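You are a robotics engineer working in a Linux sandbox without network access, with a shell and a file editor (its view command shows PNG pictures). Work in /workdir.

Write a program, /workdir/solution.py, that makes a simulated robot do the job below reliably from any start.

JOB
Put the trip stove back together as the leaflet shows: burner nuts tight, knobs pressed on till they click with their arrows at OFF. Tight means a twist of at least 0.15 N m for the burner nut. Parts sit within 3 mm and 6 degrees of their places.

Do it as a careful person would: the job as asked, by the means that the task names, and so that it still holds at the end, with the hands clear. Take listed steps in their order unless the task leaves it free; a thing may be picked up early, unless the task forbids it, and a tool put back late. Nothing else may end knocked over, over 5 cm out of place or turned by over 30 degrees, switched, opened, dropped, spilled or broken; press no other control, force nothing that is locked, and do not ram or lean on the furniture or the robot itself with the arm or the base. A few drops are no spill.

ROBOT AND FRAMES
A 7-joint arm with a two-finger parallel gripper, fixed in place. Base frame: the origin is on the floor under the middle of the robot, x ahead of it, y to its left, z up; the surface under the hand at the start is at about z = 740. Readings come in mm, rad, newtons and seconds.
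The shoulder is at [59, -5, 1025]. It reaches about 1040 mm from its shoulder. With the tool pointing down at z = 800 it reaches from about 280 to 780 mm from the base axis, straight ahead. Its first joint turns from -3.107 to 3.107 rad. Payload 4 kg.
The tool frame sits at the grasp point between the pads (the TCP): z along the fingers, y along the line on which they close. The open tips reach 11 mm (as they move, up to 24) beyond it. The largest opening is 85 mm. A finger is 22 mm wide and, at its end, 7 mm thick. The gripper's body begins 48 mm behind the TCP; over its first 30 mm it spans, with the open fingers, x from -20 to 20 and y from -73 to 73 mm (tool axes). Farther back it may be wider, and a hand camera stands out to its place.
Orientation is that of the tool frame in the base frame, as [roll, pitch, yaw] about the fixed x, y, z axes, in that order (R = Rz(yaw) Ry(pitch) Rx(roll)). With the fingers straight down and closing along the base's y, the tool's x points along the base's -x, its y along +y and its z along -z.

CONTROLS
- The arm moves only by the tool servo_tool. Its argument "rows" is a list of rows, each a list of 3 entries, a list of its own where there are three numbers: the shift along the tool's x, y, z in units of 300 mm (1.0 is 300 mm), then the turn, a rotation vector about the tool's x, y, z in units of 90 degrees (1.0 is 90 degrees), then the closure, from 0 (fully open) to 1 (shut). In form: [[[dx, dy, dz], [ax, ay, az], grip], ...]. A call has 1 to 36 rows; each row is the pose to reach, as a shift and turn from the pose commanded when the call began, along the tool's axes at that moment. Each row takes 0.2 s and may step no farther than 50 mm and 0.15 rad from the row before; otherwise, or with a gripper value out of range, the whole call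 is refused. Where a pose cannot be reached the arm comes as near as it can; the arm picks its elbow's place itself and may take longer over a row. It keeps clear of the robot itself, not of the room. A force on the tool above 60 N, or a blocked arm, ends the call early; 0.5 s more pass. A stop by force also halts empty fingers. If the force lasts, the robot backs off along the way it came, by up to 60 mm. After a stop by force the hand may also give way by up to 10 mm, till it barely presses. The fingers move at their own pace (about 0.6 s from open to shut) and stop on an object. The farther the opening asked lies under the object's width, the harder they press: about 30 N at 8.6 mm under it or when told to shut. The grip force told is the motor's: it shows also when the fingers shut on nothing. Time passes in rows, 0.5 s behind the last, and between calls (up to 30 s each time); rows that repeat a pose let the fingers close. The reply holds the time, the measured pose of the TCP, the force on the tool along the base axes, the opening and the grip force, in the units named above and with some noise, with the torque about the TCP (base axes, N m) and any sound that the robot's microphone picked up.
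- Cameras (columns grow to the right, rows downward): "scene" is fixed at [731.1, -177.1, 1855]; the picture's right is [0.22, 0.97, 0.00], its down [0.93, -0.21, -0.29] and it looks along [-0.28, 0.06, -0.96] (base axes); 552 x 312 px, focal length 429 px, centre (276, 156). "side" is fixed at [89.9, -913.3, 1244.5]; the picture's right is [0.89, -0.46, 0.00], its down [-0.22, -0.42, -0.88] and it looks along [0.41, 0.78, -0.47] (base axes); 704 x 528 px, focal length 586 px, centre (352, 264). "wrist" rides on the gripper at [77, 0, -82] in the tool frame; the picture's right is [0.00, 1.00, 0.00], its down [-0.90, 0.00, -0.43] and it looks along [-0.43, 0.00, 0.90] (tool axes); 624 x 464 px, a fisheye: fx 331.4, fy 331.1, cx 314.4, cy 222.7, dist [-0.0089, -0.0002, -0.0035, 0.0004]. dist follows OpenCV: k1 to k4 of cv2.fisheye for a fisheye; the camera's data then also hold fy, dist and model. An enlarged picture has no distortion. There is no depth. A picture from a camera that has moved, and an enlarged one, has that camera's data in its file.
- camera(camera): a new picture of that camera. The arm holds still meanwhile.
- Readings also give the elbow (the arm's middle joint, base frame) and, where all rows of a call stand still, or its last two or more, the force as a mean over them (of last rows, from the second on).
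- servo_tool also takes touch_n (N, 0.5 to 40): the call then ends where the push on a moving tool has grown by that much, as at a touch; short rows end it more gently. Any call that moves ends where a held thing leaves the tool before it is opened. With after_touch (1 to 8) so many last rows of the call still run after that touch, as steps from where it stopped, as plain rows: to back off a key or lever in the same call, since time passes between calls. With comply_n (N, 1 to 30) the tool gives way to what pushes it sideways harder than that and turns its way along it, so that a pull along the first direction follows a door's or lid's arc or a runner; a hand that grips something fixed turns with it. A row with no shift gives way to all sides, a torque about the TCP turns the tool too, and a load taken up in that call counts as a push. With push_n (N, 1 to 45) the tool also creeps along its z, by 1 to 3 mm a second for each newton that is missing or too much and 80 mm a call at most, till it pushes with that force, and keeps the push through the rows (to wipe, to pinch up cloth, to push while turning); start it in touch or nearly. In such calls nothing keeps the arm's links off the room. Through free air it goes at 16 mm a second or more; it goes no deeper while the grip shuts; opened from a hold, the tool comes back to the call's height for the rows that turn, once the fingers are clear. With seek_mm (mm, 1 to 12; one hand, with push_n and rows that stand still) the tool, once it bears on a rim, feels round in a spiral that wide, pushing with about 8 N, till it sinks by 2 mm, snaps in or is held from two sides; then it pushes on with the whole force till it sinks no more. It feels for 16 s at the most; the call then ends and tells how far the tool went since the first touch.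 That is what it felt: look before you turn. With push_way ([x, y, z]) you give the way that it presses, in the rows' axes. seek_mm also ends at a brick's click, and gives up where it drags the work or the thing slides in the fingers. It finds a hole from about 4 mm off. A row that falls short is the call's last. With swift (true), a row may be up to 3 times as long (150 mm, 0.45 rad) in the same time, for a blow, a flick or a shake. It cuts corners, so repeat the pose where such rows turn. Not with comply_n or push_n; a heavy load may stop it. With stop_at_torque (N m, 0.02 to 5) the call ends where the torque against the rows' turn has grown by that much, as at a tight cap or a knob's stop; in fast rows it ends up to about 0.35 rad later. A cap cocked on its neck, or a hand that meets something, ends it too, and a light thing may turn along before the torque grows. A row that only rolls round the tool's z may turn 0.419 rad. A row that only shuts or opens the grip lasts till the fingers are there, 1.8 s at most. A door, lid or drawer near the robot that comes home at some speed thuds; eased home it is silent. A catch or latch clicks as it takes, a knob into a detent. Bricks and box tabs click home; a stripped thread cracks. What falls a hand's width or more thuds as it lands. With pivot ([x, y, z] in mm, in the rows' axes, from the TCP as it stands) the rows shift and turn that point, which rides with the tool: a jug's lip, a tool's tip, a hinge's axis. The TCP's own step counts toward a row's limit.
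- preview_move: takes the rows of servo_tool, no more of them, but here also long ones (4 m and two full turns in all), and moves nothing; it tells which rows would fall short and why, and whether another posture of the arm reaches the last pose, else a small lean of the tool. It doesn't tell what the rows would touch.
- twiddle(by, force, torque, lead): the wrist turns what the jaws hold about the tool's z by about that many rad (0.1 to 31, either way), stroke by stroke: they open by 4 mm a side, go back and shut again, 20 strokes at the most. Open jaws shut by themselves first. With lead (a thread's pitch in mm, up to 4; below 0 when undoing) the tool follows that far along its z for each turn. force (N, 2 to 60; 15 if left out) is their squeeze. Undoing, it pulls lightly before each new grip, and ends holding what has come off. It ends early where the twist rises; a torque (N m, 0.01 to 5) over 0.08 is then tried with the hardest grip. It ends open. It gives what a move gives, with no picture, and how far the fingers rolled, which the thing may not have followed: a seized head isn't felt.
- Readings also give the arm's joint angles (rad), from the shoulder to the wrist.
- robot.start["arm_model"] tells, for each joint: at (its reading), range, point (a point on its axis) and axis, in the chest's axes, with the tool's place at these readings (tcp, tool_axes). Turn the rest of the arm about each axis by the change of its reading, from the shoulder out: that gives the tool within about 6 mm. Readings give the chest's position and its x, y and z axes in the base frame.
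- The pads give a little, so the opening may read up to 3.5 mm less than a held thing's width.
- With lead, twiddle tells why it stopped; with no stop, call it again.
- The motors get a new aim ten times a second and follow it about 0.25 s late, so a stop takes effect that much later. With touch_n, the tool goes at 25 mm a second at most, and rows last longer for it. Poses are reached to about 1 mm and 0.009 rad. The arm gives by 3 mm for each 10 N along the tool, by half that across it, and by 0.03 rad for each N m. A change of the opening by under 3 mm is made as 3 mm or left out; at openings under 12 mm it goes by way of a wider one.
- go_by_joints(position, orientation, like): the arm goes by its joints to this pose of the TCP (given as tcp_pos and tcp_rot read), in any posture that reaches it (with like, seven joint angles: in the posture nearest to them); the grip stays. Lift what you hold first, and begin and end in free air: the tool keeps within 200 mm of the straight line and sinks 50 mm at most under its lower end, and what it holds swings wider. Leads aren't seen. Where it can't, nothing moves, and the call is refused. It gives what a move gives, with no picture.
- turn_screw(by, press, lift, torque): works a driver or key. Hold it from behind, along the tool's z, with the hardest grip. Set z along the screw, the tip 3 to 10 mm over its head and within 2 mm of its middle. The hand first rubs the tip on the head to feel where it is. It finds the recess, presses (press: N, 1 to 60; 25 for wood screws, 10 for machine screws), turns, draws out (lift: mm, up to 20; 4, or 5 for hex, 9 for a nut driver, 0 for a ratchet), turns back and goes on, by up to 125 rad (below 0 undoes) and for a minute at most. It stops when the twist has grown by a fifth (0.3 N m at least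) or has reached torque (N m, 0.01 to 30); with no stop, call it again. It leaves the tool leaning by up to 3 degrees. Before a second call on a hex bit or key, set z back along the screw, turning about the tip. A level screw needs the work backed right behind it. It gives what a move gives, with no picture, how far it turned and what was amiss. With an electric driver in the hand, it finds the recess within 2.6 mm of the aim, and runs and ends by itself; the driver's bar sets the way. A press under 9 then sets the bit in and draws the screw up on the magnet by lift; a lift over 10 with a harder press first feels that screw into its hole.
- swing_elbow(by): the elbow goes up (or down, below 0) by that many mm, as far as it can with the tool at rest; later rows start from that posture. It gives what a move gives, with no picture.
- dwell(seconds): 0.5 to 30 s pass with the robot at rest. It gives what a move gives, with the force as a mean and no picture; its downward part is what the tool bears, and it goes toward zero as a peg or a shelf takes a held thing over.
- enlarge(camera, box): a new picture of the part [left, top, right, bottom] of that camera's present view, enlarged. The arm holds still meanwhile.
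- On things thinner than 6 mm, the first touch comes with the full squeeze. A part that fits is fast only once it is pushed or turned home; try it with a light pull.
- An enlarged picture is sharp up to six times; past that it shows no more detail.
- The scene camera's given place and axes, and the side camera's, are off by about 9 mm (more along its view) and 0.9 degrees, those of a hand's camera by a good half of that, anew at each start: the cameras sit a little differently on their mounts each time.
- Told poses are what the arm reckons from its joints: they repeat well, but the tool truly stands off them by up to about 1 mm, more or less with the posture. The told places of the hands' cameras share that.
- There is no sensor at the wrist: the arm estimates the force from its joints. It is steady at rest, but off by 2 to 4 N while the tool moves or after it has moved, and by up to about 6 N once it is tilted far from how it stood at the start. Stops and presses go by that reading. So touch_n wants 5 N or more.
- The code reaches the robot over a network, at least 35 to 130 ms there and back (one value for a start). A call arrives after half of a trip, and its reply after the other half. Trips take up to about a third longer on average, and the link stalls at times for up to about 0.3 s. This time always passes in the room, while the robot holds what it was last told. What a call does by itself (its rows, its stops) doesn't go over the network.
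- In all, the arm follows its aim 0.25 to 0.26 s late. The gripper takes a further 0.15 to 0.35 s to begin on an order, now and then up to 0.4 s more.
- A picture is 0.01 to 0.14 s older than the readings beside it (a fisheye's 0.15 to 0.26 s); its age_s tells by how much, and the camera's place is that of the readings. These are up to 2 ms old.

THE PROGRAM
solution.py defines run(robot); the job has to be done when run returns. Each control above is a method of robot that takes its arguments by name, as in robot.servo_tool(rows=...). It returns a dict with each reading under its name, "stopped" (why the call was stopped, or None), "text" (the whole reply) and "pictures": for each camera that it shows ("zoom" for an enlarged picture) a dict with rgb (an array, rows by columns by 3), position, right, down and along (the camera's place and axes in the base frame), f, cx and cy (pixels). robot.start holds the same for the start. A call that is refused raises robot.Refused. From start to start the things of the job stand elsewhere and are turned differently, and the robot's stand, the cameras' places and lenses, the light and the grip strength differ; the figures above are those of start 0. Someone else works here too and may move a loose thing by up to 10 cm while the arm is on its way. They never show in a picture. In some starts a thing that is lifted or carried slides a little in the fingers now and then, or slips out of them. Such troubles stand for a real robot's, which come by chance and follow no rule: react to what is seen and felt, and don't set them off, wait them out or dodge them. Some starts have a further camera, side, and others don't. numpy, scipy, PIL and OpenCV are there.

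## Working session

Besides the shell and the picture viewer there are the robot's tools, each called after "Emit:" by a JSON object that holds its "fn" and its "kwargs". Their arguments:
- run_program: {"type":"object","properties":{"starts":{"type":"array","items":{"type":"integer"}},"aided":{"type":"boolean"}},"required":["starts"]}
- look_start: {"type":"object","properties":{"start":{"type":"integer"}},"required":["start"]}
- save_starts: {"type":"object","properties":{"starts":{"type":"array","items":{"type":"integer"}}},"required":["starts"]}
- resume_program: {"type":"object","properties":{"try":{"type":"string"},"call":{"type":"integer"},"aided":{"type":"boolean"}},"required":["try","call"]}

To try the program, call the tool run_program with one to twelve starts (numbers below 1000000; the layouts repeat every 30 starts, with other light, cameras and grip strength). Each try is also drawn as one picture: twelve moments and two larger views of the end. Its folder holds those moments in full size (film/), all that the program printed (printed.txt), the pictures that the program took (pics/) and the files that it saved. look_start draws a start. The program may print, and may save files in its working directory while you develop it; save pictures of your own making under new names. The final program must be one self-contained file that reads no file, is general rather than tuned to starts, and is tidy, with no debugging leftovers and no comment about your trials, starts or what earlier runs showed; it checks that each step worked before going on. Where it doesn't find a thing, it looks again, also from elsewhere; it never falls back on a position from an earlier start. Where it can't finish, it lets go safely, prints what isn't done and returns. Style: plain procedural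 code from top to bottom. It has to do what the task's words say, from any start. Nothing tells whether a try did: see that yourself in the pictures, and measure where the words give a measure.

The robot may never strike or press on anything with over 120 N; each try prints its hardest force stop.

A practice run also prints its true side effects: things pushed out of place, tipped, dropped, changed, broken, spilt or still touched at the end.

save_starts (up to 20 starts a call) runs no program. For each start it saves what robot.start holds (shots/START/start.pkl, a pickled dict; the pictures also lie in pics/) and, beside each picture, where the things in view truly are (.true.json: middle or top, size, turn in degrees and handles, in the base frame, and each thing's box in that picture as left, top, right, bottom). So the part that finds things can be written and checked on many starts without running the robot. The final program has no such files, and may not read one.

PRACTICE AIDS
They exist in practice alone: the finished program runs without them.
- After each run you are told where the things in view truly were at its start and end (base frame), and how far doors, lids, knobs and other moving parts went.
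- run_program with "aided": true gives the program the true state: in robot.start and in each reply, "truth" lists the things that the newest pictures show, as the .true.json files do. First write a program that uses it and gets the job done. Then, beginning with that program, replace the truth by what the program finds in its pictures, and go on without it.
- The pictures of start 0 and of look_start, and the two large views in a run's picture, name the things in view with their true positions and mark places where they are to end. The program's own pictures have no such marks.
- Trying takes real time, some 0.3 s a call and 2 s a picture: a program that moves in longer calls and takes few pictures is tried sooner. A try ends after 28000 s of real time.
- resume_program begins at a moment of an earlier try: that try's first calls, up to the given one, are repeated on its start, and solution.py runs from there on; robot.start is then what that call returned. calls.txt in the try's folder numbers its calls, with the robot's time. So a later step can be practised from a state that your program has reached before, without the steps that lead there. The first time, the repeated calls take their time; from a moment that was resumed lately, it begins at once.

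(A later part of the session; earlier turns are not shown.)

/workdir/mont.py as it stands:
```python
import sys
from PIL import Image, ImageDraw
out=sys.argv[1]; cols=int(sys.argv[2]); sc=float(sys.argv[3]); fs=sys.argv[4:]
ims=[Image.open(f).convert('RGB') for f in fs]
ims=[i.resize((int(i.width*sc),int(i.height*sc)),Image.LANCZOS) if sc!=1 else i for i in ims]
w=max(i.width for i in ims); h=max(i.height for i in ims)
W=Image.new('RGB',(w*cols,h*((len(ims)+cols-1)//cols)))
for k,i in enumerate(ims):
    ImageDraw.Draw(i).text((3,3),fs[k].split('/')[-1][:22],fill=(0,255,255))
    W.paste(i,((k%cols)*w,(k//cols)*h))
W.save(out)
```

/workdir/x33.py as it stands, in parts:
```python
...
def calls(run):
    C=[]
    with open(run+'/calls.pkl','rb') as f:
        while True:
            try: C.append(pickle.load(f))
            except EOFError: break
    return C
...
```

Emit:
{"fn": "run_program", "kwargs": {"starts": [1047,1048,1049,1050,1051,1052,1053,1054,1055,1056,1057,1058]}}

```text
start 1047: the program ran to its end; ended at 1204 s after 608 calls; force stops 0; side effects: none; picture: runs/037_start1047/film.png
truly, at the start (base frame, mm): trip stove middle [505.0, -11.0, 792.0], turned -89.0 degrees; drip pan middle [326.0, 299.0, 748.0], turned -97.0 degrees; brass flame ring middle [304.0, 494.0, 744.0], turned 68.0 degrees; copper simmer ring middle [567.0, 489.0, 744.0], turned -98.0 degrees; copper simmer ring middle [639.0, 293.0, 744.0], turned 13.0 degrees; black burner plate middle [312.0, -148.0, 744.0], turned 10.0 degrees; brass flame ring middle [400.0, 480.0, 744.0], turned 62.0 degrees; black burner plate middle [291.0, 29.0, 744.0], turned -98.0 degrees; drip pan middle [462.0, 292.0, 748.0], turned 8.0 degrees; iron grate bar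 middle [360.0, -282.0, 779.0], turned -90.0 degrees; iron grate bar middle [360.0, -324.0, 779.0], turned -90.0 degrees; green windscreen middle [521.0, -350.0, 802.0], turned -90.0 degrees; green windscreen middle [475.0, -350.0, 802.0], turned -90.0 degrees; iron grate bar middle [360.0, -366.0, 779.0], turned -90.0 degrees; iron grate bar middle [360.0, -408.0, 779.0], turned -90.0 degrees; green windscreen middle [601.0, -350.0, 802.0], turned -90.0 degrees
truly, at the end (base frame, mm): trip stove middle [505.0, -11.0, 792.0], turned -89.0 degrees; drip pan middle [522.0, -98.0, 803.0], turned -97.0 degrees; brass flame ring middle [521.0, -98.0, 815.0], turned 67.0 degrees; copper simmer ring middle [519.0, 92.0, 823.0], turned -100.0 degrees; black burner plate middle [518.0, 92.0, 831.0], turned 8.0 degrees; brass flame ring middle [519.0, 92.0, 815.0], turned 61.0 degrees; black burner plate middle [521.0, -97.0, 831.0], turned -111.0 degrees; drip pan middle [519.0, 92.0, 803.0], turned 8.0 degrees; iron grate bar middle [520.0, 48.0, 826.0], turned -89.0 degrees; iron grate bar middle [521.0, -52.0, 826.0], turned -89.0 degrees; green windscreen middle [617.0, 96.0, 849.0], turned -89.0 degrees; green windscreen middle [514.0, 197.0, 849.0], turned -179.0 degrees; iron grate bar middle [522.0, -142.0, 826.0], turned -89.0 degrees; iron grate bar middle [518.0, 138.0, 826.0], turned -89.0 degrees; green windscreen middle [520.0, -203.0, 849.0], turned -179.0 degrees; green windscreen middle [620.0, -99.0, 849.0], turned -89.0 degrees
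The stove is put together.

start 1048: the program ran to its end; ended at 1343 s after 658 calls; force stops 0; side effects: none; picture: runs/037_start1048/film.png
truly, at the start (base frame, mm): trip stove middle [391.0, 364.0, 792.0], turned -47.0 degrees; drip pan middle [48.0, 501.0, 748.0], turned -47.0 degrees; brass flame ring middle [-47.0, 560.0, 744.0], turned -46.0 degrees; copper simmer ring middle [58.0, 646.0, 744.0], turned -95.0 degrees; copper simmer ring middle [50.0, 774.0, 744.0], turned 111.0 degrees; black burner plate middle [219.0, 265.0, 744.0], turned -51.0 degrees; brass flame ring middle [-112.0, 644.0, 744.0], turned 37.0 degrees; black burner plate middle [343.0, 138.0, 744.0], turned 45.0 degrees; drip pan middle [163.0, 565.0, 748.0], turned -44.0 degrees; iron grate bar middle [489.0, 91.0, 779.0], turned -45.0 degrees; iron grate bar middle [519.0, 61.0, 779.0], turned -45.0 degrees; green windscreen middle [651.0, 157.0, 802.0], turned -45.0 degrees; green windscreen middle [619.0, 124.0, 802.0], turned -45.0 degrees; iron grate bar middle [549.0, 31.0, 779.0], turned -45.0 degrees; iron grate bar middle [578.0, 2.0, 779.0], turned -45.0 degrees; green windscreen middle [708.0, 213.0, 802.0], turned -45.0 degrees
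truly, at the end (base frame, mm): trip stove middle [392.0, 364.0, 792.0], turned -47.0 degrees; drip pan middle [462.0, 311.0, 803.0], turned -47.0 degrees; brass flame ring middle [462.0, 310.0, 815.0], turned -42.0 degrees; copper simmer ring middle [461.0, 310.0, 823.0], turned -4.0 degrees; copper simmer ring middle [332.0, 450.0, 823.0], turned 112.0 degrees; black burner plate middle [461.0, 310.0, 831.0], turned -31.0 degrees; brass flame ring middle [332.0, 450.0, 815.0], turned 36.0 degrees; black burner plate middle [332.0, 449.0, 831.0], turned 43.0 degrees; drip pan middle [332.0, 450.0, 803.0], turned -44.0 degrees; iron grate bar middle [363.0, 417.0, 826.0], turned -47.0 degrees; iron grate bar middle [431.0, 343.0, 826.0], turned -47.0 degrees; green windscreen middle [401.0, 517.0, 849.0], turned -47.0 degrees; green windscreen middle [257.0, 524.0, 849.0], turned 43.0 degrees; iron grate bar middle [492.0, 278.0, 826.0], turned -47.0 degrees; iron grate bar middle [301.0, 482.0, 826.0], turned -47.0 degrees; green windscreen middle [531.0, 230.0, 849.0], turned 43.0 degrees
A copper ring has left the hand.
A grate bar has left the hand.
The stove is put together.

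start 1049: the program ran to its end; ended at 1116 s after 522 calls; force stops 0; side effects: none; picture: runs/037_start1049/film.png
truly, at the start (base frame, mm): trip stove middle [447.0, -114.0, 792.0], turned -91.0 degrees; drip pan middle [258.0, 250.0, 748.0], turned 1.0 degrees; brass flame ring middle [451.0, 445.0, 744.0], turned -164.0 degrees; copper simmer ring middle [664.0, 353.0, 744.0], turned -19.0 degrees; copper simmer ring middle [610.0, 270.0, 744.0], turned -4.0 degrees; black burner plate middle [255.0, -56.0, 744.0], turned -105.0 degrees; brass flame ring middle [300.0, 365.0, 744.0], turned 99.0 degrees; black burner plate middle [259.0, -235.0, 744.0], turned -76.0 degrees; drip pan middle [396.0, 225.0, 748.0], turned -174.0 degrees; iron grate bar middle [310.0, -382.0, 779.0], turned -90.0 degrees; iron grate bar middle [310.0, -424.0, 779.0], turned -90.0 degrees; green windscreen middle [471.0, -450.0, 802.0], turned -90.0 degrees; green windscreen middle [425.0, -450.0, 802.0], turned -90.0 degrees; iron grate bar middle [310.0, -466.0, 779.0], turned -90.0 degrees; iron grate bar middle [310.0, -508.0, 779.0], turned -90.0 degrees; green windscreen middle [551.0, -450.0, 802.0], turned -90.0 degrees
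truly, at the end (base frame, mm): trip stove middle [447.0, -114.0, 792.0], turned -91.0 degrees; drip pan middle [461.0, -201.0, 803.0], turned 1.0 degrees; brass flame ring middle [463.0, -11.0, 815.0], turned -165.0 degrees; copper simmer ring middle [463.0, -11.0, 823.0], turned -19.0 degrees; copper simmer ring middle [461.0, -201.0, 823.0], turned -5.0 degrees; black burner plate middle [460.0, -200.0, 831.0], turned -106.0 degrees; brass flame ring middle [460.0, -201.0, 815.0], turned 98.0 degrees; black burner plate middle [462.0, -11.0, 831.0], turned -78.0 degrees; drip pan middle [463.0, -11.0, 803.0], turned -174.0 degrees; iron grate bar middle [462.0, -56.0, 826.0], turned -91.0 degrees; iron grate bar middle [461.0, -156.0, 826.0], turned -91.0 degrees; green windscreen middle [561.0, -10.0, 849.0], turned -91.0 degrees; green windscreen middle [460.0, 95.0, 849.0], turned -1.0 degrees; iron grate bar middle [460.0, -246.0, 826.0], turned -91.0 degrees; iron grate bar middle [463.0, 34.0, 826.0], turned -91.0 degrees; green windscreen middle [455.0, -306.0, 849.0], turned -1.0 degrees
The stove is put together.

start 1050: the program ran to its end; ended at 1322 s after 654 calls; force stops 0; side effects: none; picture: runs/037_start1050/film.png
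truly, at the start (base frame, mm): trip stove middle [445.0, -109.0, 792.0], turned -91.0 degrees; drip pan middle [270.0, 202.0, 748.0], turned -94.0 degrees; brass flame ring middle [509.0, 429.0, 744.0], turned -61.0 degrees; copper simmer ring middle [329.0, 337.0, 744.0], turned 71.0 degrees; copper simmer ring middle [628.0, 204.0, 744.0], turned -11.0 degrees; black burner plate middle [254.0, -57.0, 744.0], turned -88.0 degrees; brass flame ring middle [289.0, 421.0, 744.0], turned -12.0 degrees; black burner plate middle [256.0, -145.0, 744.0], turned 19.0 degrees; drip pan middle [411.0, 215.0, 748.0], turned -163.0 degrees; iron grate bar middle [310.0, -382.0, 779.0], turned -90.0 degrees; iron grate bar middle [310.0, -424.0, 779.0], turned -90.0 degrees; green windscreen middle [471.0, -450.0, 802.0], turned -90.0 degrees; green windscreen middle [425.0, -450.0, 802.0], turned -90.0 degrees; iron grate bar middle [310.0, -466.0, 779.0], turned -90.0 degrees; iron grate bar middle [310.0, -508.0, 779.0], turned -90.0 degrees; green windscreen middle [551.0, -450.0, 802.0], turned -90.0 degrees
truly, at the end (base frame, mm): trip stove middle [445.0, -108.0, 792.0], turned -91.0 degrees; drip pan middle [460.0, -195.0, 803.0], turned -64.0 degrees; brass flame ring middle [461.0, -5.0, 815.0], turned -62.0 degrees; copper simmer ring middle [459.0, -195.0, 823.0], turned 70.0 degrees; copper simmer ring middle [461.0, -5.0, 823.0], turned -13.0 degrees; black burner plate middle [458.0, -195.0, 831.0], turned -90.0 degrees; brass flame ring middle [459.0, -195.0, 815.0], turned -14.0 degrees; black burner plate middle [461.0, -5.0, 831.0], turned 4.0 degrees; drip pan middle [461.0, -5.0, 803.0], turned -165.0 degrees; iron grate bar middle [460.0, -50.0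, 826.0], turned -91.0 degrees; iron grate bar middle [460.0, -150.0, 826.0], turned -91.0 degrees; green windscreen middle [557.0, -4.0, 849.0], turned -91.0 degrees; green windscreen middle [457.0, 100.0, 849.0], turned -1.0 degrees; iron grate bar middle [459.0, -240.0, 826.0], turned -91.0 degrees; iron grate bar middle [461.0, 40.0, 826.0], turned -91.0 degrees; green windscreen middle [454.0, -300.0, 849.0], turned -1.0 degrees
A drip pan has left the hand.
A burner nut has left the hand.
The stove is put together.

start 1051: the program ran to its end; ended at 1111 s after 540 calls; force stops 0; side effects: none; picture: runs/037_start1051/film.png
truly, at the start (base frame, mm): trip stove middle [502.0, -14.0, 792.0], turned -93.0 degrees; drip pan middle [327.0, 287.0, 748.0], turned -95.0 degrees; brass flame ring middle [311.0, 435.0, 744.0], turned 24.0 degrees; copper simmer ring middle [491.0, 436.0, 744.0], turned 48.0 degrees; copper simmer ring middle [386.0, 434.0, 744.0], turned 91.0 degrees; black burner plate middle [287.0, -155.0, 744.0], turned -139.0 degrees; brass flame ring middle [683.0, 277.0, 744.0], turned 133.0 degrees; black burner plate middle [280.0, -23.0, 744.0], turned 61.0 degrees; drip pan middle [468.0, 319.0, 748.0], turned -87.0 degrees; iron grate bar middle [360.0, -282.0, 779.0], turned -90.0 degrees; iron grate bar middle [360.0, -324.0, 779.0], turned -90.0 degrees; green windscreen middle [521.0, -350.0, 802.0], turned -90.0 degrees; green windscreen middle [475.0, -350.0, 802.0], turned -90.0 degrees; iron grate bar middle [360.0, -366.0, 779.0], turned -90.0 degrees; iron grate bar middle [360.0, -408.0, 779.0], turned -90.0 degrees; green windscreen middle [601.0, -350.0, 802.0], turned -90.0 degrees
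truly, at the end (base frame, mm): trip stove middle [502.0, -14.0, 792.0], turned -93.0 degrees; drip pan middle [512.0, -102.0, 803.0], turned -95.0 degrees; brass flame ring middle [511.0, -103.0, 815.0], turned 23.0 degrees; copper simmer ring middle [522.0, 87.0, 823.0], turned 46.0 degrees; copper simmer ring middle [512.0, -103.0, 823.0], turned 90.0 degrees; black burner plate middle [522.0, 87.0, 831.0], turned -141.0 degrees; brass flame ring middle [522.0, 88.0, 815.0], turned 87.0 degrees; black burner plate middle [511.0, -102.0, 831.0], turned 59.0 degrees; drip pan middle [523.0, 87.0, 803.0], turned -87.0 degrees; iron grate bar middle [520.0, 43.0, 826.0], turned -93.0 degrees; iron grate bar middle [514.0, -57.0, 826.0], turned -93.0 degrees; green windscreen middle [619.0, 85.0, 849.0], turned -93.0 degrees; green windscreen middle [524.0, 193.0, 849.0], turned -3.0 degrees; iron grate bar middle [509.0, -147.0, 826.0], turned -93.0 degrees; iron grate bar middle [525.0, 132.0, 826.0], turned -93.0 degrees; green windscreen middle [502.0, -208.0, 849.0], turned -3.0 degrees
The stove is put together.

start 1052: the program ran to its end; ended at 1252 s after 643 calls; force stops 0; side effects: none; picture: runs/037_start1052/film.png
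truly, at the start (base frame, mm): trip stove middle [444.0, 349.0, 792.0], turned -44.0 degrees; drip pan middle [99.0, 458.0, 748.0], turned -47.0 degrees; brass flame ring middle [48.0, 571.0, 744.0], turned -107.0 degrees; copper simmer ring middle [154.0, 761.0, 744.0], turned 148.0 degrees; copper simmer ring middle [432.0, 722.0, 744.0], turned 157.0 degrees; black burner plate middle [298.0, 202.0, 744.0], turned 28.0 degrees; brass flame ring middle [28.0, 681.0, 744.0], turned 0.0 degrees; black burner plate middle [438.0, 76.0, 744.0], turned 138.0 degrees; drip pan middle [200.0, 540.0, 748.0], turned -37.0 degrees; iron grate bar middle [525.0, 55.0, 779.0], turned -45.0 degrees; iron grate bar middle [554.0, 26.0, 779.0], turned -45.0 degrees; green windscreen middle [687.0, 121.0, 802.0], turned -45.0 degrees; green windscreen middle [654.0, 89.0, 802.0], turned -45.0 degrees; iron grate bar middle [584.0, -4.0, 779.0], turned -45.0 degrees; iron grate bar middle [614.0, -34.0, 779.0], turned -45.0 degrees; green windscreen middle [743.0, 178.0, 802.0], turned -45.0 degrees
truly, at the end (base frame, mm): trip stove middle [444.0, 349.0, 792.0], turned -43.0 degrees; drip pan middle [517.0, 300.0, 803.0], turned -47.0 degrees; brass flame ring middle [517.0, 299.0, 815.0], turned -108.0 degrees; copper simmer ring middle [517.0, 300.0, 823.0], turned 135.0 degrees; copper simmer ring middle [379.0, 431.0, 823.0], turned 144.0 degrees; black burner plate middle [517.0, 300.0, 831.0], turned 26.0 degrees; brass flame ring middle [379.0, 430.0, 815.0], turned -1.0 degrees; black burner plate middle [380.0, 430.0, 831.0], turned 78.0 degrees; drip pan middle [379.0, 431.0, 803.0], turned -37.0 degrees; iron grate bar middle [412.0, 400.0, 826.0], turned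 -44.0 degrees; iron grate bar middle [484.0, 331.0, 826.0], turned -44.0 degrees; green windscreen middle [445.0, 504.0, 849.0], turned -43.0 degrees; green windscreen middle [301.0, 500.0, 849.0], turned -133.0 degrees; iron grate bar middle [550.0, 269.0, 826.0], turned -43.0 degrees; iron grate bar middle [347.0, 462.0, 826.0], turned -43.0 degrees; green windscreen middle [590.0, 224.0, 849.0], turned -133.0 degrees
The stove is put together.

start 1053: the program ran to its end; ended at 1069 s after 496 calls; force stops 0; side effects: none; picture: runs/037_start1053/film.png
truly, at the start (base frame, mm): trip stove middle [524.0, -98.0, 792.0], turned -94.0 degrees; drip pan middle [336.0, 218.0, 748.0], turned -85.0 degrees; brass flame ring middle [321.0, 381.0, 744.0], turned -125.0 degrees; copper simmer ring middle [493.0, 436.0, 744.0], turned -141.0 degrees; copper simmer ring middle [640.0, 297.0, 744.0], turned 149.0 degrees; black burner plate middle [322.0, -295.0, 744.0], turned -135.0 degrees; brass flame ring middle [727.0, 208.0, 744.0], turned -161.0 degrees; black burner plate middle [317.0, -143.0, 744.0], turned -96.0 degrees; drip pan middle [473.0, 199.0, 748.0], turned -87.0 degrees; iron grate bar middle [360.0, -382.0, 779.0], turned -90.0 degrees; iron grate bar middle [360.0, -424.0, 779.0], turned -90.0 degrees; green windscreen middle [521.0, -450.0, 802.0], turned -90.0 degrees; green windscreen middle [475.0, -450.0, 802.0], turned -90.0 degrees; iron grate bar middle [360.0, -466.0, 779.0], turned -90.0 degrees; iron grate bar middle [360.0, -508.0, 779.0], turned -90.0 degrees; green windscreen middle [601.0, -450.0, 802.0], turned -90.0 degrees
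truly, at the end (base frame, mm): trip stove middle [524.0, -98.0, 792.0], turned -93.0 degrees; drip pan middle [533.0, -185.0, 803.0], turned -85.0 degrees; brass flame ring middle [533.0, -185.0, 815.0], turned -126.0 degrees; copper simmer ring middle [534.0, -185.0, 823.0], turned -142.0 degrees; copper simmer ring middle [546.0, 4.0, 823.0], turned 148.0 degrees; black burner plate middle [545.0, 4.0, 831.0], turned 177.0 degrees; brass flame ring middle [545.0, 4.0, 815.0], turned 141.0 degrees; black burner plate middle [533.0, -186.0, 831.0], turned -98.0 degrees; drip pan middle [546.0, 4.0, 803.0], turned -99.0 degrees; iron grate bar middle [542.0, -41.0, 826.0], turned -93.0 degrees; iron grate bar middle [536.0, -141.0, 826.0], turned -93.0 degrees; green windscreen middle [643.0, 0.0, 849.0], turned -94.0 degrees; green windscreen middle [547.0, 108.0, 849.0], turned -4.0 degrees; iron grate bar middle [531.0, -230.0, 826.0], turned -94.0 degrees; iron grate bar middle [548.0, 49.0, 826.0], turned -93.0 degrees; green windscreen middle [523.0, -292.0, 849.0], turned -3.0 degrees
The stove is put together.

start 1054: the program ran to its end; ended at 1341 s after 736 calls; force stops 0; side effects: none; picture: runs/037_start1054/film.png
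truly, at the start (base frame, mm): trip stove middle [483.0, -152.0, 792.0], turned -92.0 degrees; drip pan middle [261.0, 204.0, 748.0], turned -2.0 degrees; brass flame ring middle [629.0, 249.0, 744.0], turned -131.0 degrees; copper simmer ring middle [239.0, 388.0, 744.0], turned -77.0 degrees; copper simmer ring middle [597.0, 158.0, 744.0], turned -17.0 degrees; black burner plate middle [289.0, -114.0, 744.0], turned -161.0 degrees; brass flame ring middle [332.0, 349.0, 744.0], turned 4.0 degrees; black burner plate middle [248.0, -339.0, 744.0], turned 62.0 degrees; drip pan middle [403.0, 169.0, 748.0], turned -111.0 degrees; iron grate bar middle [310.0, -432.0, 779.0], turned -90.0 degrees; iron grate bar middle [310.0, -474.0, 779.0], turned -90.0 degrees; green windscreen middle [471.0, -500.0, 802.0], turned -90.0 degrees; green windscreen middle [425.0, -500.0, 802.0], turned -90.0 degrees; iron grate bar middle [310.0, -516.0, 779.0], turned -90.0 degrees; iron grate bar middle [310.0, -558.0, 779.0], turned -90.0 degrees; green windscreen middle [551.0, -500.0, 802.0], turned -90.0 degrees
truly, at the end (base frame, mm): trip stove middle [482.0, -152.0, 792.0], turned -92.0 degrees; drip pan middle [495.0, -240.0, 803.0], turned -2.0 degrees; brass flame ring middle [500.0, -50.0, 815.0], turned -132.0 degrees; copper simmer ring middle [495.0, -239.0, 823.0], turned -79.0 degrees; copper simmer ring middle [500.0, -49.0, 823.0], turned -19.0 degrees; black burner plate middle [495.0, -239.0, 831.0], turned -163.0 degrees; brass flame ring middle [494.0, -240.0, 815.0], turned 4.0 degrees; black burner plate middle [500.0, -50.0, 831.0], turned 59.0 degrees; drip pan middle [500.0, -50.0, 803.0], turned -103.0 degrees; iron grate bar middle [500.0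, -95.0, 826.0], turned -92.0 degrees; iron grate bar middle [497.0, -195.0, 826.0], turned -92.0 degrees; green windscreen middle [598.0, -50.0, 849.0], turned -92.0 degrees; green windscreen middle [499.0, 56.0, 849.0], turned -2.0 degrees; iron grate bar middle [494.0, -285.0, 826.0], turned -92.0 degrees; iron grate bar middle [502.0, -5.0, 826.0], turned -92.0 degrees; green windscreen middle [487.0, -345.0, 849.0], turned -2.0 degrees
The stove is put together.

start 1055: the program ran to its end; ended at 2279 s after 906 calls; force stops 0; side effects: none; picture: runs/037_start1055/film.png
truly, at the start (base frame, mm): trip stove middle [464.0, -154.0, 792.0], turned -91.0 degrees; drip pan middle [265.0, 156.0, 748.0], turned -95.0 degrees; brass flame ring middle [277.0, 377.0, 744.0], turned 121.0 degrees; copper simmer ring middle [497.0, 253.0, 744.0], turned -166.0 degrees; copper simmer ring middle [602.0, 257.0, 744.0], turned 61.0 degrees; black burner plate middle [278.0, -326.0, 744.0], turned 85.0 degrees; brass flame ring middle [421.0, 288.0, 744.0], turned 78.0 degrees; black burner plate middle [243.0, -156.0, 744.0], turned 96.0 degrees; drip pan middle [392.0, 162.0, 748.0], turned 92.0 degrees; iron grate bar middle [310.0, -432.0, 779.0], turned -90.0 degrees; iron grate bar middle [310.0, -474.0, 779.0], turned -90.0 degrees; green windscreen middle [471.0, -500.0, 802.0], turned -90.0 degrees; green windscreen middle [425.0, -500.0, 802.0], turned -90.0 degrees; iron grate bar middle [310.0, -516.0, 779.0], turned -90.0 degrees; iron grate bar middle [310.0, -558.0, 779.0], turned -90.0 degrees; green windscreen middle [551.0, -500.0, 802.0], turned -90.0 degrees
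truly, at the end (base frame, mm): trip stove middle [464.0, -154.0, 792.0], turned -91.0 degrees; drip pan middle [478.0, -241.0, 803.0], turned -95.0 degrees; brass flame ring middle [478.0, -241.0, 815.0], turned 120.0 degrees; copper simmer ring middle [478.0, -241.0, 823.0], turned -167.0 degrees; copper simmer ring middle [480.0, -51.0, 823.0], turned 62.0 degrees; black burner plate middle [480.0, -52.0, 831.0], turned 77.0 degrees; brass flame ring middle [480.0, -51.0, 815.0], turned 74.0 degrees; black burner plate middle [477.0, -241.0, 831.0], turned 106.0 degrees; drip pan middle [480.0, -51.0, 803.0], turned 92.0 degrees; iron grate bar middle [479.0, -96.0, 826.0], turned -91.0 degrees; iron grate bar middle [479.0, -197.0, 826.0], turned -91.0 degrees; green windscreen middle [578.0, -50.0, 849.0], turned -91.0 degrees; green windscreen middle [477.0, 55.0, 849.0], turned -1.0 degrees; iron grate bar middle [477.0, -286.0, 826.0], turned -91.0 degrees; iron grate bar middle [480.0, -6.0, 826.0], turned -91.0 degrees; green windscreen middle [474.0, -346.0, 849.0], turned -1.0 degrees
A burner nut has left the hand.
The stove is put together.

start 1056: the program ran to its end; ended at 1156 s after 588 calls; force stops 0; side effects: none; picture: runs/037_start1056/film.png
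truly, at the start (base frame, mm): trip stove middle [527.0, -65.0, 792.0], turned -91.0 degrees; drip pan middle [330.0, 260.0, 748.0], turned -103.0 degrees; brass flame ring middle [627.0, 424.0, 744.0], turned -106.0 degrees; copper simmer ring middle [476.0, 365.0, 744.0], turned 101.0 degrees; copper simmer ring middle [633.0, 223.0, 744.0], turned -172.0 degrees; black burner plate middle [341.0, -48.0, 744.0], turned -81.0 degrees; brass flame ring middle [348.0, 376.0, 744.0], turned 106.0 degrees; black burner plate middle [317.0, -215.0, 744.0], turned 72.0 degrees; drip pan middle [473.0, 249.0, 748.0], turned -90.0 degrees; iron grate bar middle [360.0, -332.0, 779.0], turned -90.0 degrees; iron grate bar middle [360.0, -374.0, 779.0], turned -90.0 degrees; green windscreen middle [521.0, -400.0, 802.0], turned -90.0 degrees; green windscreen middle [475.0, -400.0, 802.0], turned -90.0 degrees; iron grate bar middle [360.0, -416.0, 779.0], turned -90.0 degrees; iron grate bar middle [360.0, -458.0, 779.0], turned -90.0 degrees; green windscreen middle [601.0, -400.0, 802.0], turned -90.0 degrees
truly, at the end (base frame, mm): trip stove middle [527.0, -65.0, 792.0], turned -91.0 degrees; drip pan middle [540.0, -152.0, 803.0], turned -105.0 degrees; brass flame ring middle [543.0, 38.0, 815.0], turned -107.0 degrees; copper simmer ring middle [540.0, -152.0, 823.0], turned 101.0 degrees; black burner plate middle [540.0, -152.0, 831.0], turned -82.0 degrees; brass flame ring middle [540.0, -152.0, 815.0], turned 105.0 degrees; black burner plate middle [543.0, 38.0, 831.0], turned 71.0 degrees; drip pan middle [544.0, 38.0, 803.0], turned -90.0 degrees; iron grate bar middle [543.0, -7.0, 826.0], turned -91.0 degrees; iron grate bar middle [541.0, -107.0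, 826.0], turned -91.0 degrees; green windscreen middle [642.0, 39.0, 849.0], turned -91.0 degrees; green windscreen middle [541.0, 143.0, 849.0], turned -1.0 degrees; iron grate bar middle [539.0, -197.0, 826.0], turned -91.0 degrees; iron grate bar middle [544.0, 83.0, 826.0], turned -91.0 degrees; green windscreen middle [534.0, -259.0, 849.0], turned -1.0 degrees; green windscreen middle [638.0, -158.0, 849.0], turned -91.0 degrees
The stove is put together.

start 1057: the program ran to its end; ended at 1247 s after 676 calls; force stops 0; side effects: none; picture: runs/037_start1057/film.png
truly, at the start (base frame, mm): trip stove middle [492.0, -18.0, 792.0], turned -89.0 degrees; drip pan middle [356.0, 280.0, 748.0], turned -83.0 degrees; brass flame ring middle [384.0, 543.0, 744.0], turned 87.0 degrees; copper simmer ring middle [325.0, 439.0, 744.0], turned -138.0 degrees; copper simmer ring middle [503.0, 451.0, 744.0], turned 74.0 degrees; black burner plate middle [297.0, -12.0, 744.0], turned -32.0 degrees; brass flame ring middle [628.0, 472.0, 744.0], turned -58.0 degrees; black burner plate middle [309.0, -167.0, 744.0], turned 74.0 degrees; drip pan middle [485.0, 337.0, 748.0], turned -1.0 degrees; iron grate bar middle [360.0, -282.0, 779.0], turned -90.0 degrees; iron grate bar middle [360.0, -324.0, 779.0], turned -90.0 degrees; green windscreen middle [521.0, -350.0, 802.0], turned -90.0 degrees; green windscreen middle [475.0, -350.0, 802.0], turned -90.0 degrees; iron grate bar middle [360.0, -366.0, 779.0], turned -90.0 degrees; iron grate bar middle [360.0, -408.0, 779.0], turned -90.0 degrees; green windscreen middle [601.0, -350.0, 802.0], turned -90.0 degrees
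truly, at the end (base frame, mm): trip stove middle [492.0, -18.0, 792.0], turned -89.0 degrees; drip pan middle [509.0, -105.0, 803.0], turned -83.0 degrees; brass flame ring middle [508.0, -104.0, 815.0], turned 86.0 degrees; copper simmer ring middle [508.0, -105.0, 823.0], turned -139.0 degrees; copper simmer ring middle [506.0, 86.0, 823.0], turned 72.0 degrees; black burner plate middle [508.0, -104.0, 831.0], turned -34.0 degrees; brass flame ring middle [506.0, 86.0, 815.0], turned -59.0 degrees; black burner plate middle [506.0, 86.0, 831.0], turned 71.0 degrees; drip pan middle [506.0, 85.0, 803.0], turned -1.0 degrees; iron grate bar middle [507.0, 40.0, 826.0], turned -89.0 degrees; iron grate bar middle [508.0, -59.0, 826.0], turned -89.0 degrees; green windscreen middle [604.0, 90.0, 849.0], turned -89.0 degrees; green windscreen middle [501.0, 191.0, 849.0], turned -179.0 degrees; iron grate bar middle [509.0, -150.0, 826.0], turned -89.0 degrees; iron grate bar middle [506.0, 130.0, 826.0], turned -89.0 degrees; green windscreen middle [505.0, -211.0, 849.0], turned -179.0 degrees
The stove is put together.

start 1058: the program ran to its end; ended at 1376 s after 811 calls; force stops 0; side effects: none; picture: runs/037_start1058/film.png
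truly, at the start (base frame, mm): trip stove middle [505.0, -106.0, 792.0], turned -94.0 degrees; drip pan middle [306.0, 198.0, 748.0], turned -90.0 degrees; brass flame ring middle [305.0, 341.0, 744.0], turned -117.0 degrees; copper simmer ring middle [626.0, 372.0, 744.0], turned -76.0 degrees; copper simmer ring middle [505.0, 463.0, 744.0], turned -98.0 degrees; black burner plate middle [294.0, -35.0, 744.0], turned -91.0 degrees; brass flame ring middle [478.0, 347.0, 744.0], turned -41.0 degrees; black burner plate middle [277.0, -257.0, 744.0], turned -173.0 degrees; drip pan middle [435.0, 215.0, 748.0], turned -88.0 degrees; iron grate bar middle [360.0, -382.0, 779.0], turned -90.0 degrees; iron grate bar middle [360.0, -424.0, 779.0], turned -90.0 degrees; green windscreen middle [521.0, -450.0, 802.0], turned -90.0 degrees; green windscreen middle [475.0, -450.0, 802.0], turned -90.0 degrees; iron grate bar middle [360.0, -466.0, 779.0], turned -90.0 degrees; iron grate bar middle [360.0, -508.0, 779.0], turned -90.0 degrees; green windscreen middle [601.0, -450.0, 802.0], turned -90.0 degrees
truly, at the end (base frame, mm): trip stove middle [505.0, -106.0, 792.0], turned -94.0 degrees; drip pan middle [514.0, -193.0, 803.0], turned -90.0 degrees; brass flame ring middle [514.0, -193.0, 815.0], turned -118.0 degrees; copper simmer ring middle [526.0, -3.0, 823.0], turned -79.0 degrees; copper simmer ring middle [514.0, -193.0, 823.0], turned -102.0 degrees; black burner plate middle [514.0, -193.0, 831.0], turned -93.0 degrees; brass flame ring middle [526.0, -3.0, 815.0], turned -42.0 degrees; black burner plate middle [526.0, -3.0, 831.0], turned -176.0 degrees; drip pan middle [526.0, -3.0, 803.0], turned -88.0 degrees; iron grate bar middle [523.0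, -49.0, 826.0], turned -94.0 degrees; iron grate bar middle [517.0, -149.0, 826.0], turned -94.0 degrees; green windscreen middle [623.0, -8.0, 849.0], turned -94.0 degrees; green windscreen middle [529.0, 101.0, 849.0], turned -4.0 degrees; iron grate bar middle [511.0, -238.0, 826.0], turned -94.0 degrees; iron grate bar middle [529.0, 41.0, 826.0], turned -94.0 degrees; green windscreen middle [503.0, -298.0, 849.0], turned -4.0 degrees
A copper ring has left the hand.
The stove is put together.
```

```bash
cd /workdir; ls runs/037_start1055/film; python3 - <<'E'
from PIL import Image
print(Image.open('runs/037_start1055/film.png').size)
import glob
for f in sorted(glob.glob('runs/037_start1055/film/*'))[-4:]: print(f,Image.open(f).size)
L=[l.split() for l in open('runs/037_start1055/calls.txt')]
t=[float(l[1]) for l in L]
print([(L[i][0],round(t[i]),round(t[i]-t[i-1]),L[i][3]) for i in range(1,len(t)) if t[i]-t[i-1]>14])
print([(l[0],l[1]) for l in L if l[3]=='twiddle'])
E
```

```text
00_0s.png
01_45s.png
02_99s.png
03_153s.png
04_228s.png
05_359s.png
06_681s.png
07_1046s.png
08_1294s.png
09_1587s.png
10_2001s.png
11_2279s.png
(1280, 1000)
runs/037_start1055/film/08_1294s.png (640, 400)
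runs/037_start1055/film/09_1587s.png (640, 400)
runs/037_start1055/film/10_2001s.png (640, 400)
runs/037_start1055/film/11_2279s.png (640, 400)
[('201', 359, 59, 'twiddle'), ('203', 420, 60, 'twiddle'), ('205', 475, 54, 'twiddle'), ('206', 491, 16, 'twiddle'), ('311', 680, 24, 'twiddle'), ('317', 745, 60, 'twiddle'), ('321', 808, 60, 'twiddle'), ('323', 853, 44, 'twiddle'), ('325', 882, 28, 'twiddle'), ('327', 903, 20, 'twiddle'), ('342', 982, 61, 'twiddle'), ('348', 1046, 60, 'twiddle'), ('351', 1106, 58, 'twiddle'), ('355', 1137, 28, 'twiddle'), ('361', 1162, 20, 'twiddle'), ('367', 1188, 20, 'twiddle'), ('438', 1358, 60, 'twiddle'), ('444', 1424, 62, 'twiddle'), ('448', 1486, 59, 'twiddle'), ('470', 1586, 59, 'twiddle'), ('473', 1648, 59, 'twiddle'), ('479', 1711, 59, 'twiddle')]
[('201', '359.1'), ('203', '419.6'), ('205', '474.8'), ('206', '491.0'), ('311', '680.5'), ('317', '745.1'), ('321', '807.7'), ('323', '852.7'), ('325', '881.8'), ('327', '902.6'), ('342', '982.5'), ('348', '1046.4'), ('351', '1105.7'), ('355', '1137.0'), ('361', '1161.8'), ('367', '1188.2'), ('438', '1358.0'), ('444', '1423.7'), ('448', '1486.3'), ('451', '1489.7'), ('452', '1503.3'), ('470', '1586.5'), ('473', '1647.6'), ('479', '1710.8'), ('484', '1716.4'), ('485', '1729.6')]
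```

View /workdir/runs/037_start1055/film.png

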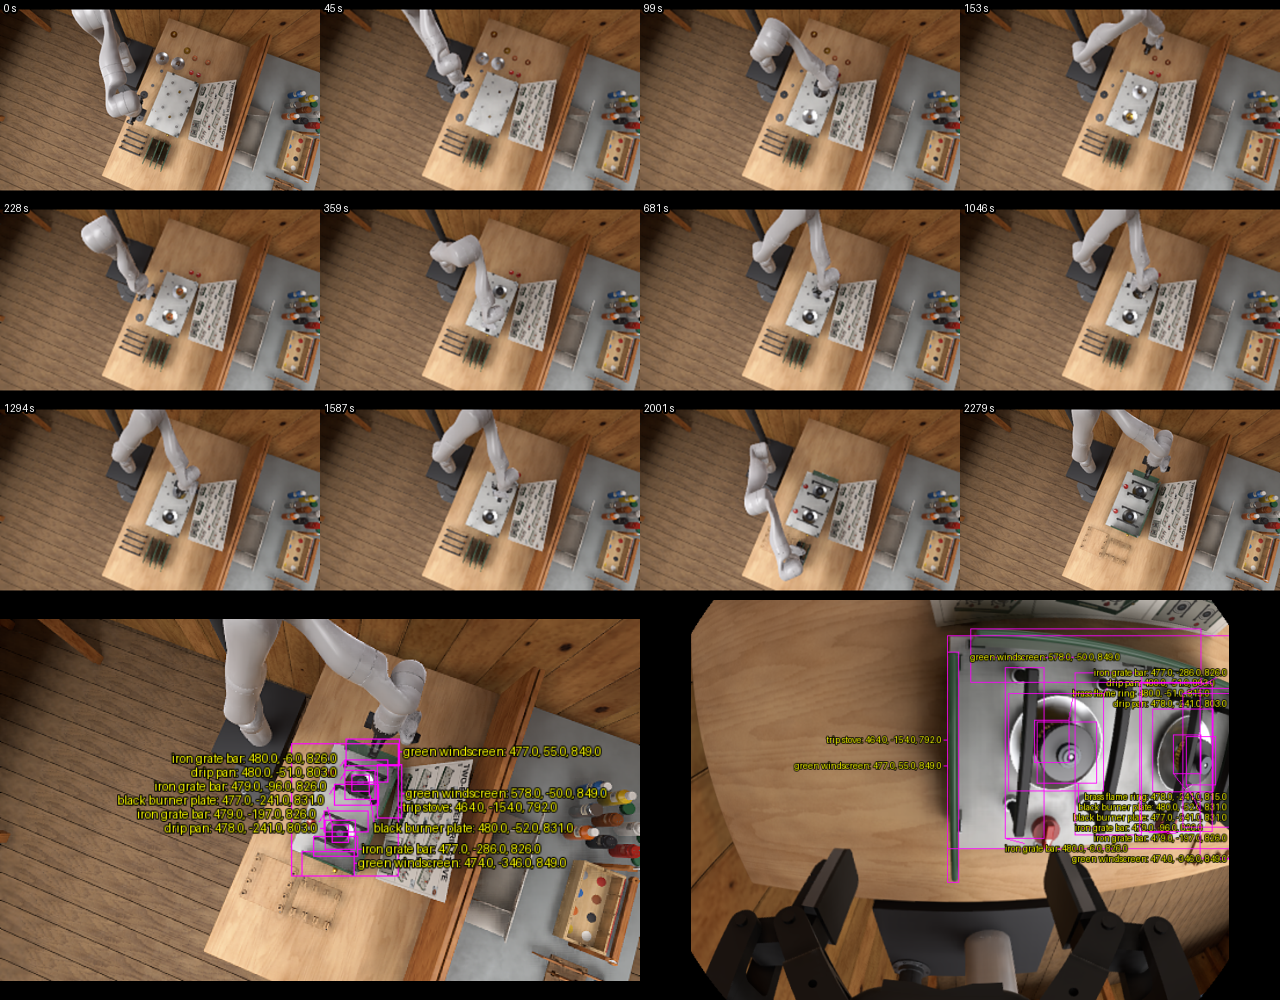

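```bash
cd /workdir; d=runs/037_start1055/pics; ls $d | grep png | awk -F_ '$1>195 && $1<500' | tr '\n' ' '; echo; sed -n 200,490p runs/037_start1055/calls.txt | awk '$4!="servo_tool"{printf "%s %s %s | ", $1,$2,substr($4,1,3)}'
```

```text
196_zoom.png 207_zoom.png 209_zoom.png 216_zoom.png 220_wrist.png 221_zoom.png 244_zoom.png 247_zoom.png 251_zoom.png 261_zoom.png 263_zoom.png 265_zoom.png 267_wrist.png 270_wrist.png 272_wrist.png 274_zoom.png 276_zoom.png 278_zoom.png 291_wrist.png 293_wrist.png 295_wrist.png 297_zoom.png 299_zoom.png 301_zoom.png 316_wrist.png 318_wrist.png 320_wrist.png 323_zoom.png 325_zoom.png 327_zoom.png 329_zoom.png 333_zoom.png 337_wrist.png 338_zoom.png 377_zoom.png 379_zoom.png 381_zoom.png 425_wrist.png 427_wrist.png 429_wrist.png 431_zoom.png 433_zoom.png 435_zoom.png 451_wrist.png 453_wrist.png 455_wrist.png 457_zoom.png 459_zoom.png 461_zoom.png 463_zoom.png 469_zoom.png 473_wrist.png 474_zoom.png 
201 359.1 twi | 203 419.6 twi | 205 474.8 twi | 206 491.0 twi | 210 499.0 enl | 212 504.4 enl | 216 507.4 enl | 226 521.0 enl | 228 523.4 enl | 230 526.0 enl | 232 529.5 cam | 234 531.6 cam | 236 533.6 cam | 238 544.7 enl | 240 546.9 enl | 242 549.1 enl | 254 568.0 cam | 256 570.0 cam | 258 572.0 cam | 260 581.5 enl | 262 583.8 enl | 264 586.0 enl | 278 612.2 cam | 280 614.4 cam | 282 616.4 cam | 284 625.5 enl | 286 627.5 enl | 288 629.6 enl | 290 634.7 enl | 294 637.8 enl | 298 644.4 cam | 299 644.6 enl | 311 680.5 twi | 317 745.1 twi | 321 807.7 twi | 323 852.7 twi | 325 881.8 twi | 327 902.6 twi | 333 911.4 enl | 335 913.8 enl | 337 916.5 enl | 342 982.5 twi | 348 1046.4 twi | 351 1105.7 twi | 355 1137.0 twi | 361 1161.8 twi | 367 1188.2 twi | 377 1203.0 cam | 379 1205.4 cam | 381 1207.8 cam | 383 1219.0 enl | 385 1221.1 enl | 387 1223.3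 enl | 402 1248.6 cam | 404 1250.7 cam | 406 1252.7 cam | 408 1263.5 enl | 410 1265.5 enl | 412 1267.5 enl | 414 1272.9 enl | 420 1277.7 enl | 424 1284.2 cam | 425 1284.4 enl | 438 1358.0 twi | 444 1423.7 twi | 448 1486.3 twi | 451 1489.7 twi | 452 1503.3 twi | 456 1511.6 enl | 458 1514.3 enl | 460 1516.7 enl | 462 1519.5 enl | 470 1586.5 twi | 473 1647.6 twi | 479 1710.8 twi | 484 1716.4 twi | 485 1729.6 twi | 490 1741.4 enl | 
```

```bash
cd /workdir; d=runs/037_start1055/pics; ls $d | grep png | awk -F_ '$1>=500 && $1<600' | tr '\n' ' '; python3 mont.py v/a.png 5 0.48 $(ls $d/*.png | awk -F/ '{split($NF,a,"_"); if (a[1]>=329 && a[1]<=575 && $NF ~ /zoom/) print}' | head -25)
```

```text
508_zoom.png 510_zoom.png 512_zoom.png 514_zoom.png 544_zoom.png 551_zoom.png 555_wrist.png 556_zoom.png 567_zoom.png 577_zoom.png 578_zoom.png 580_zoom.png 585_zoom.png 590_wrist.png 591_zoom.png 599_zoom.png 
```

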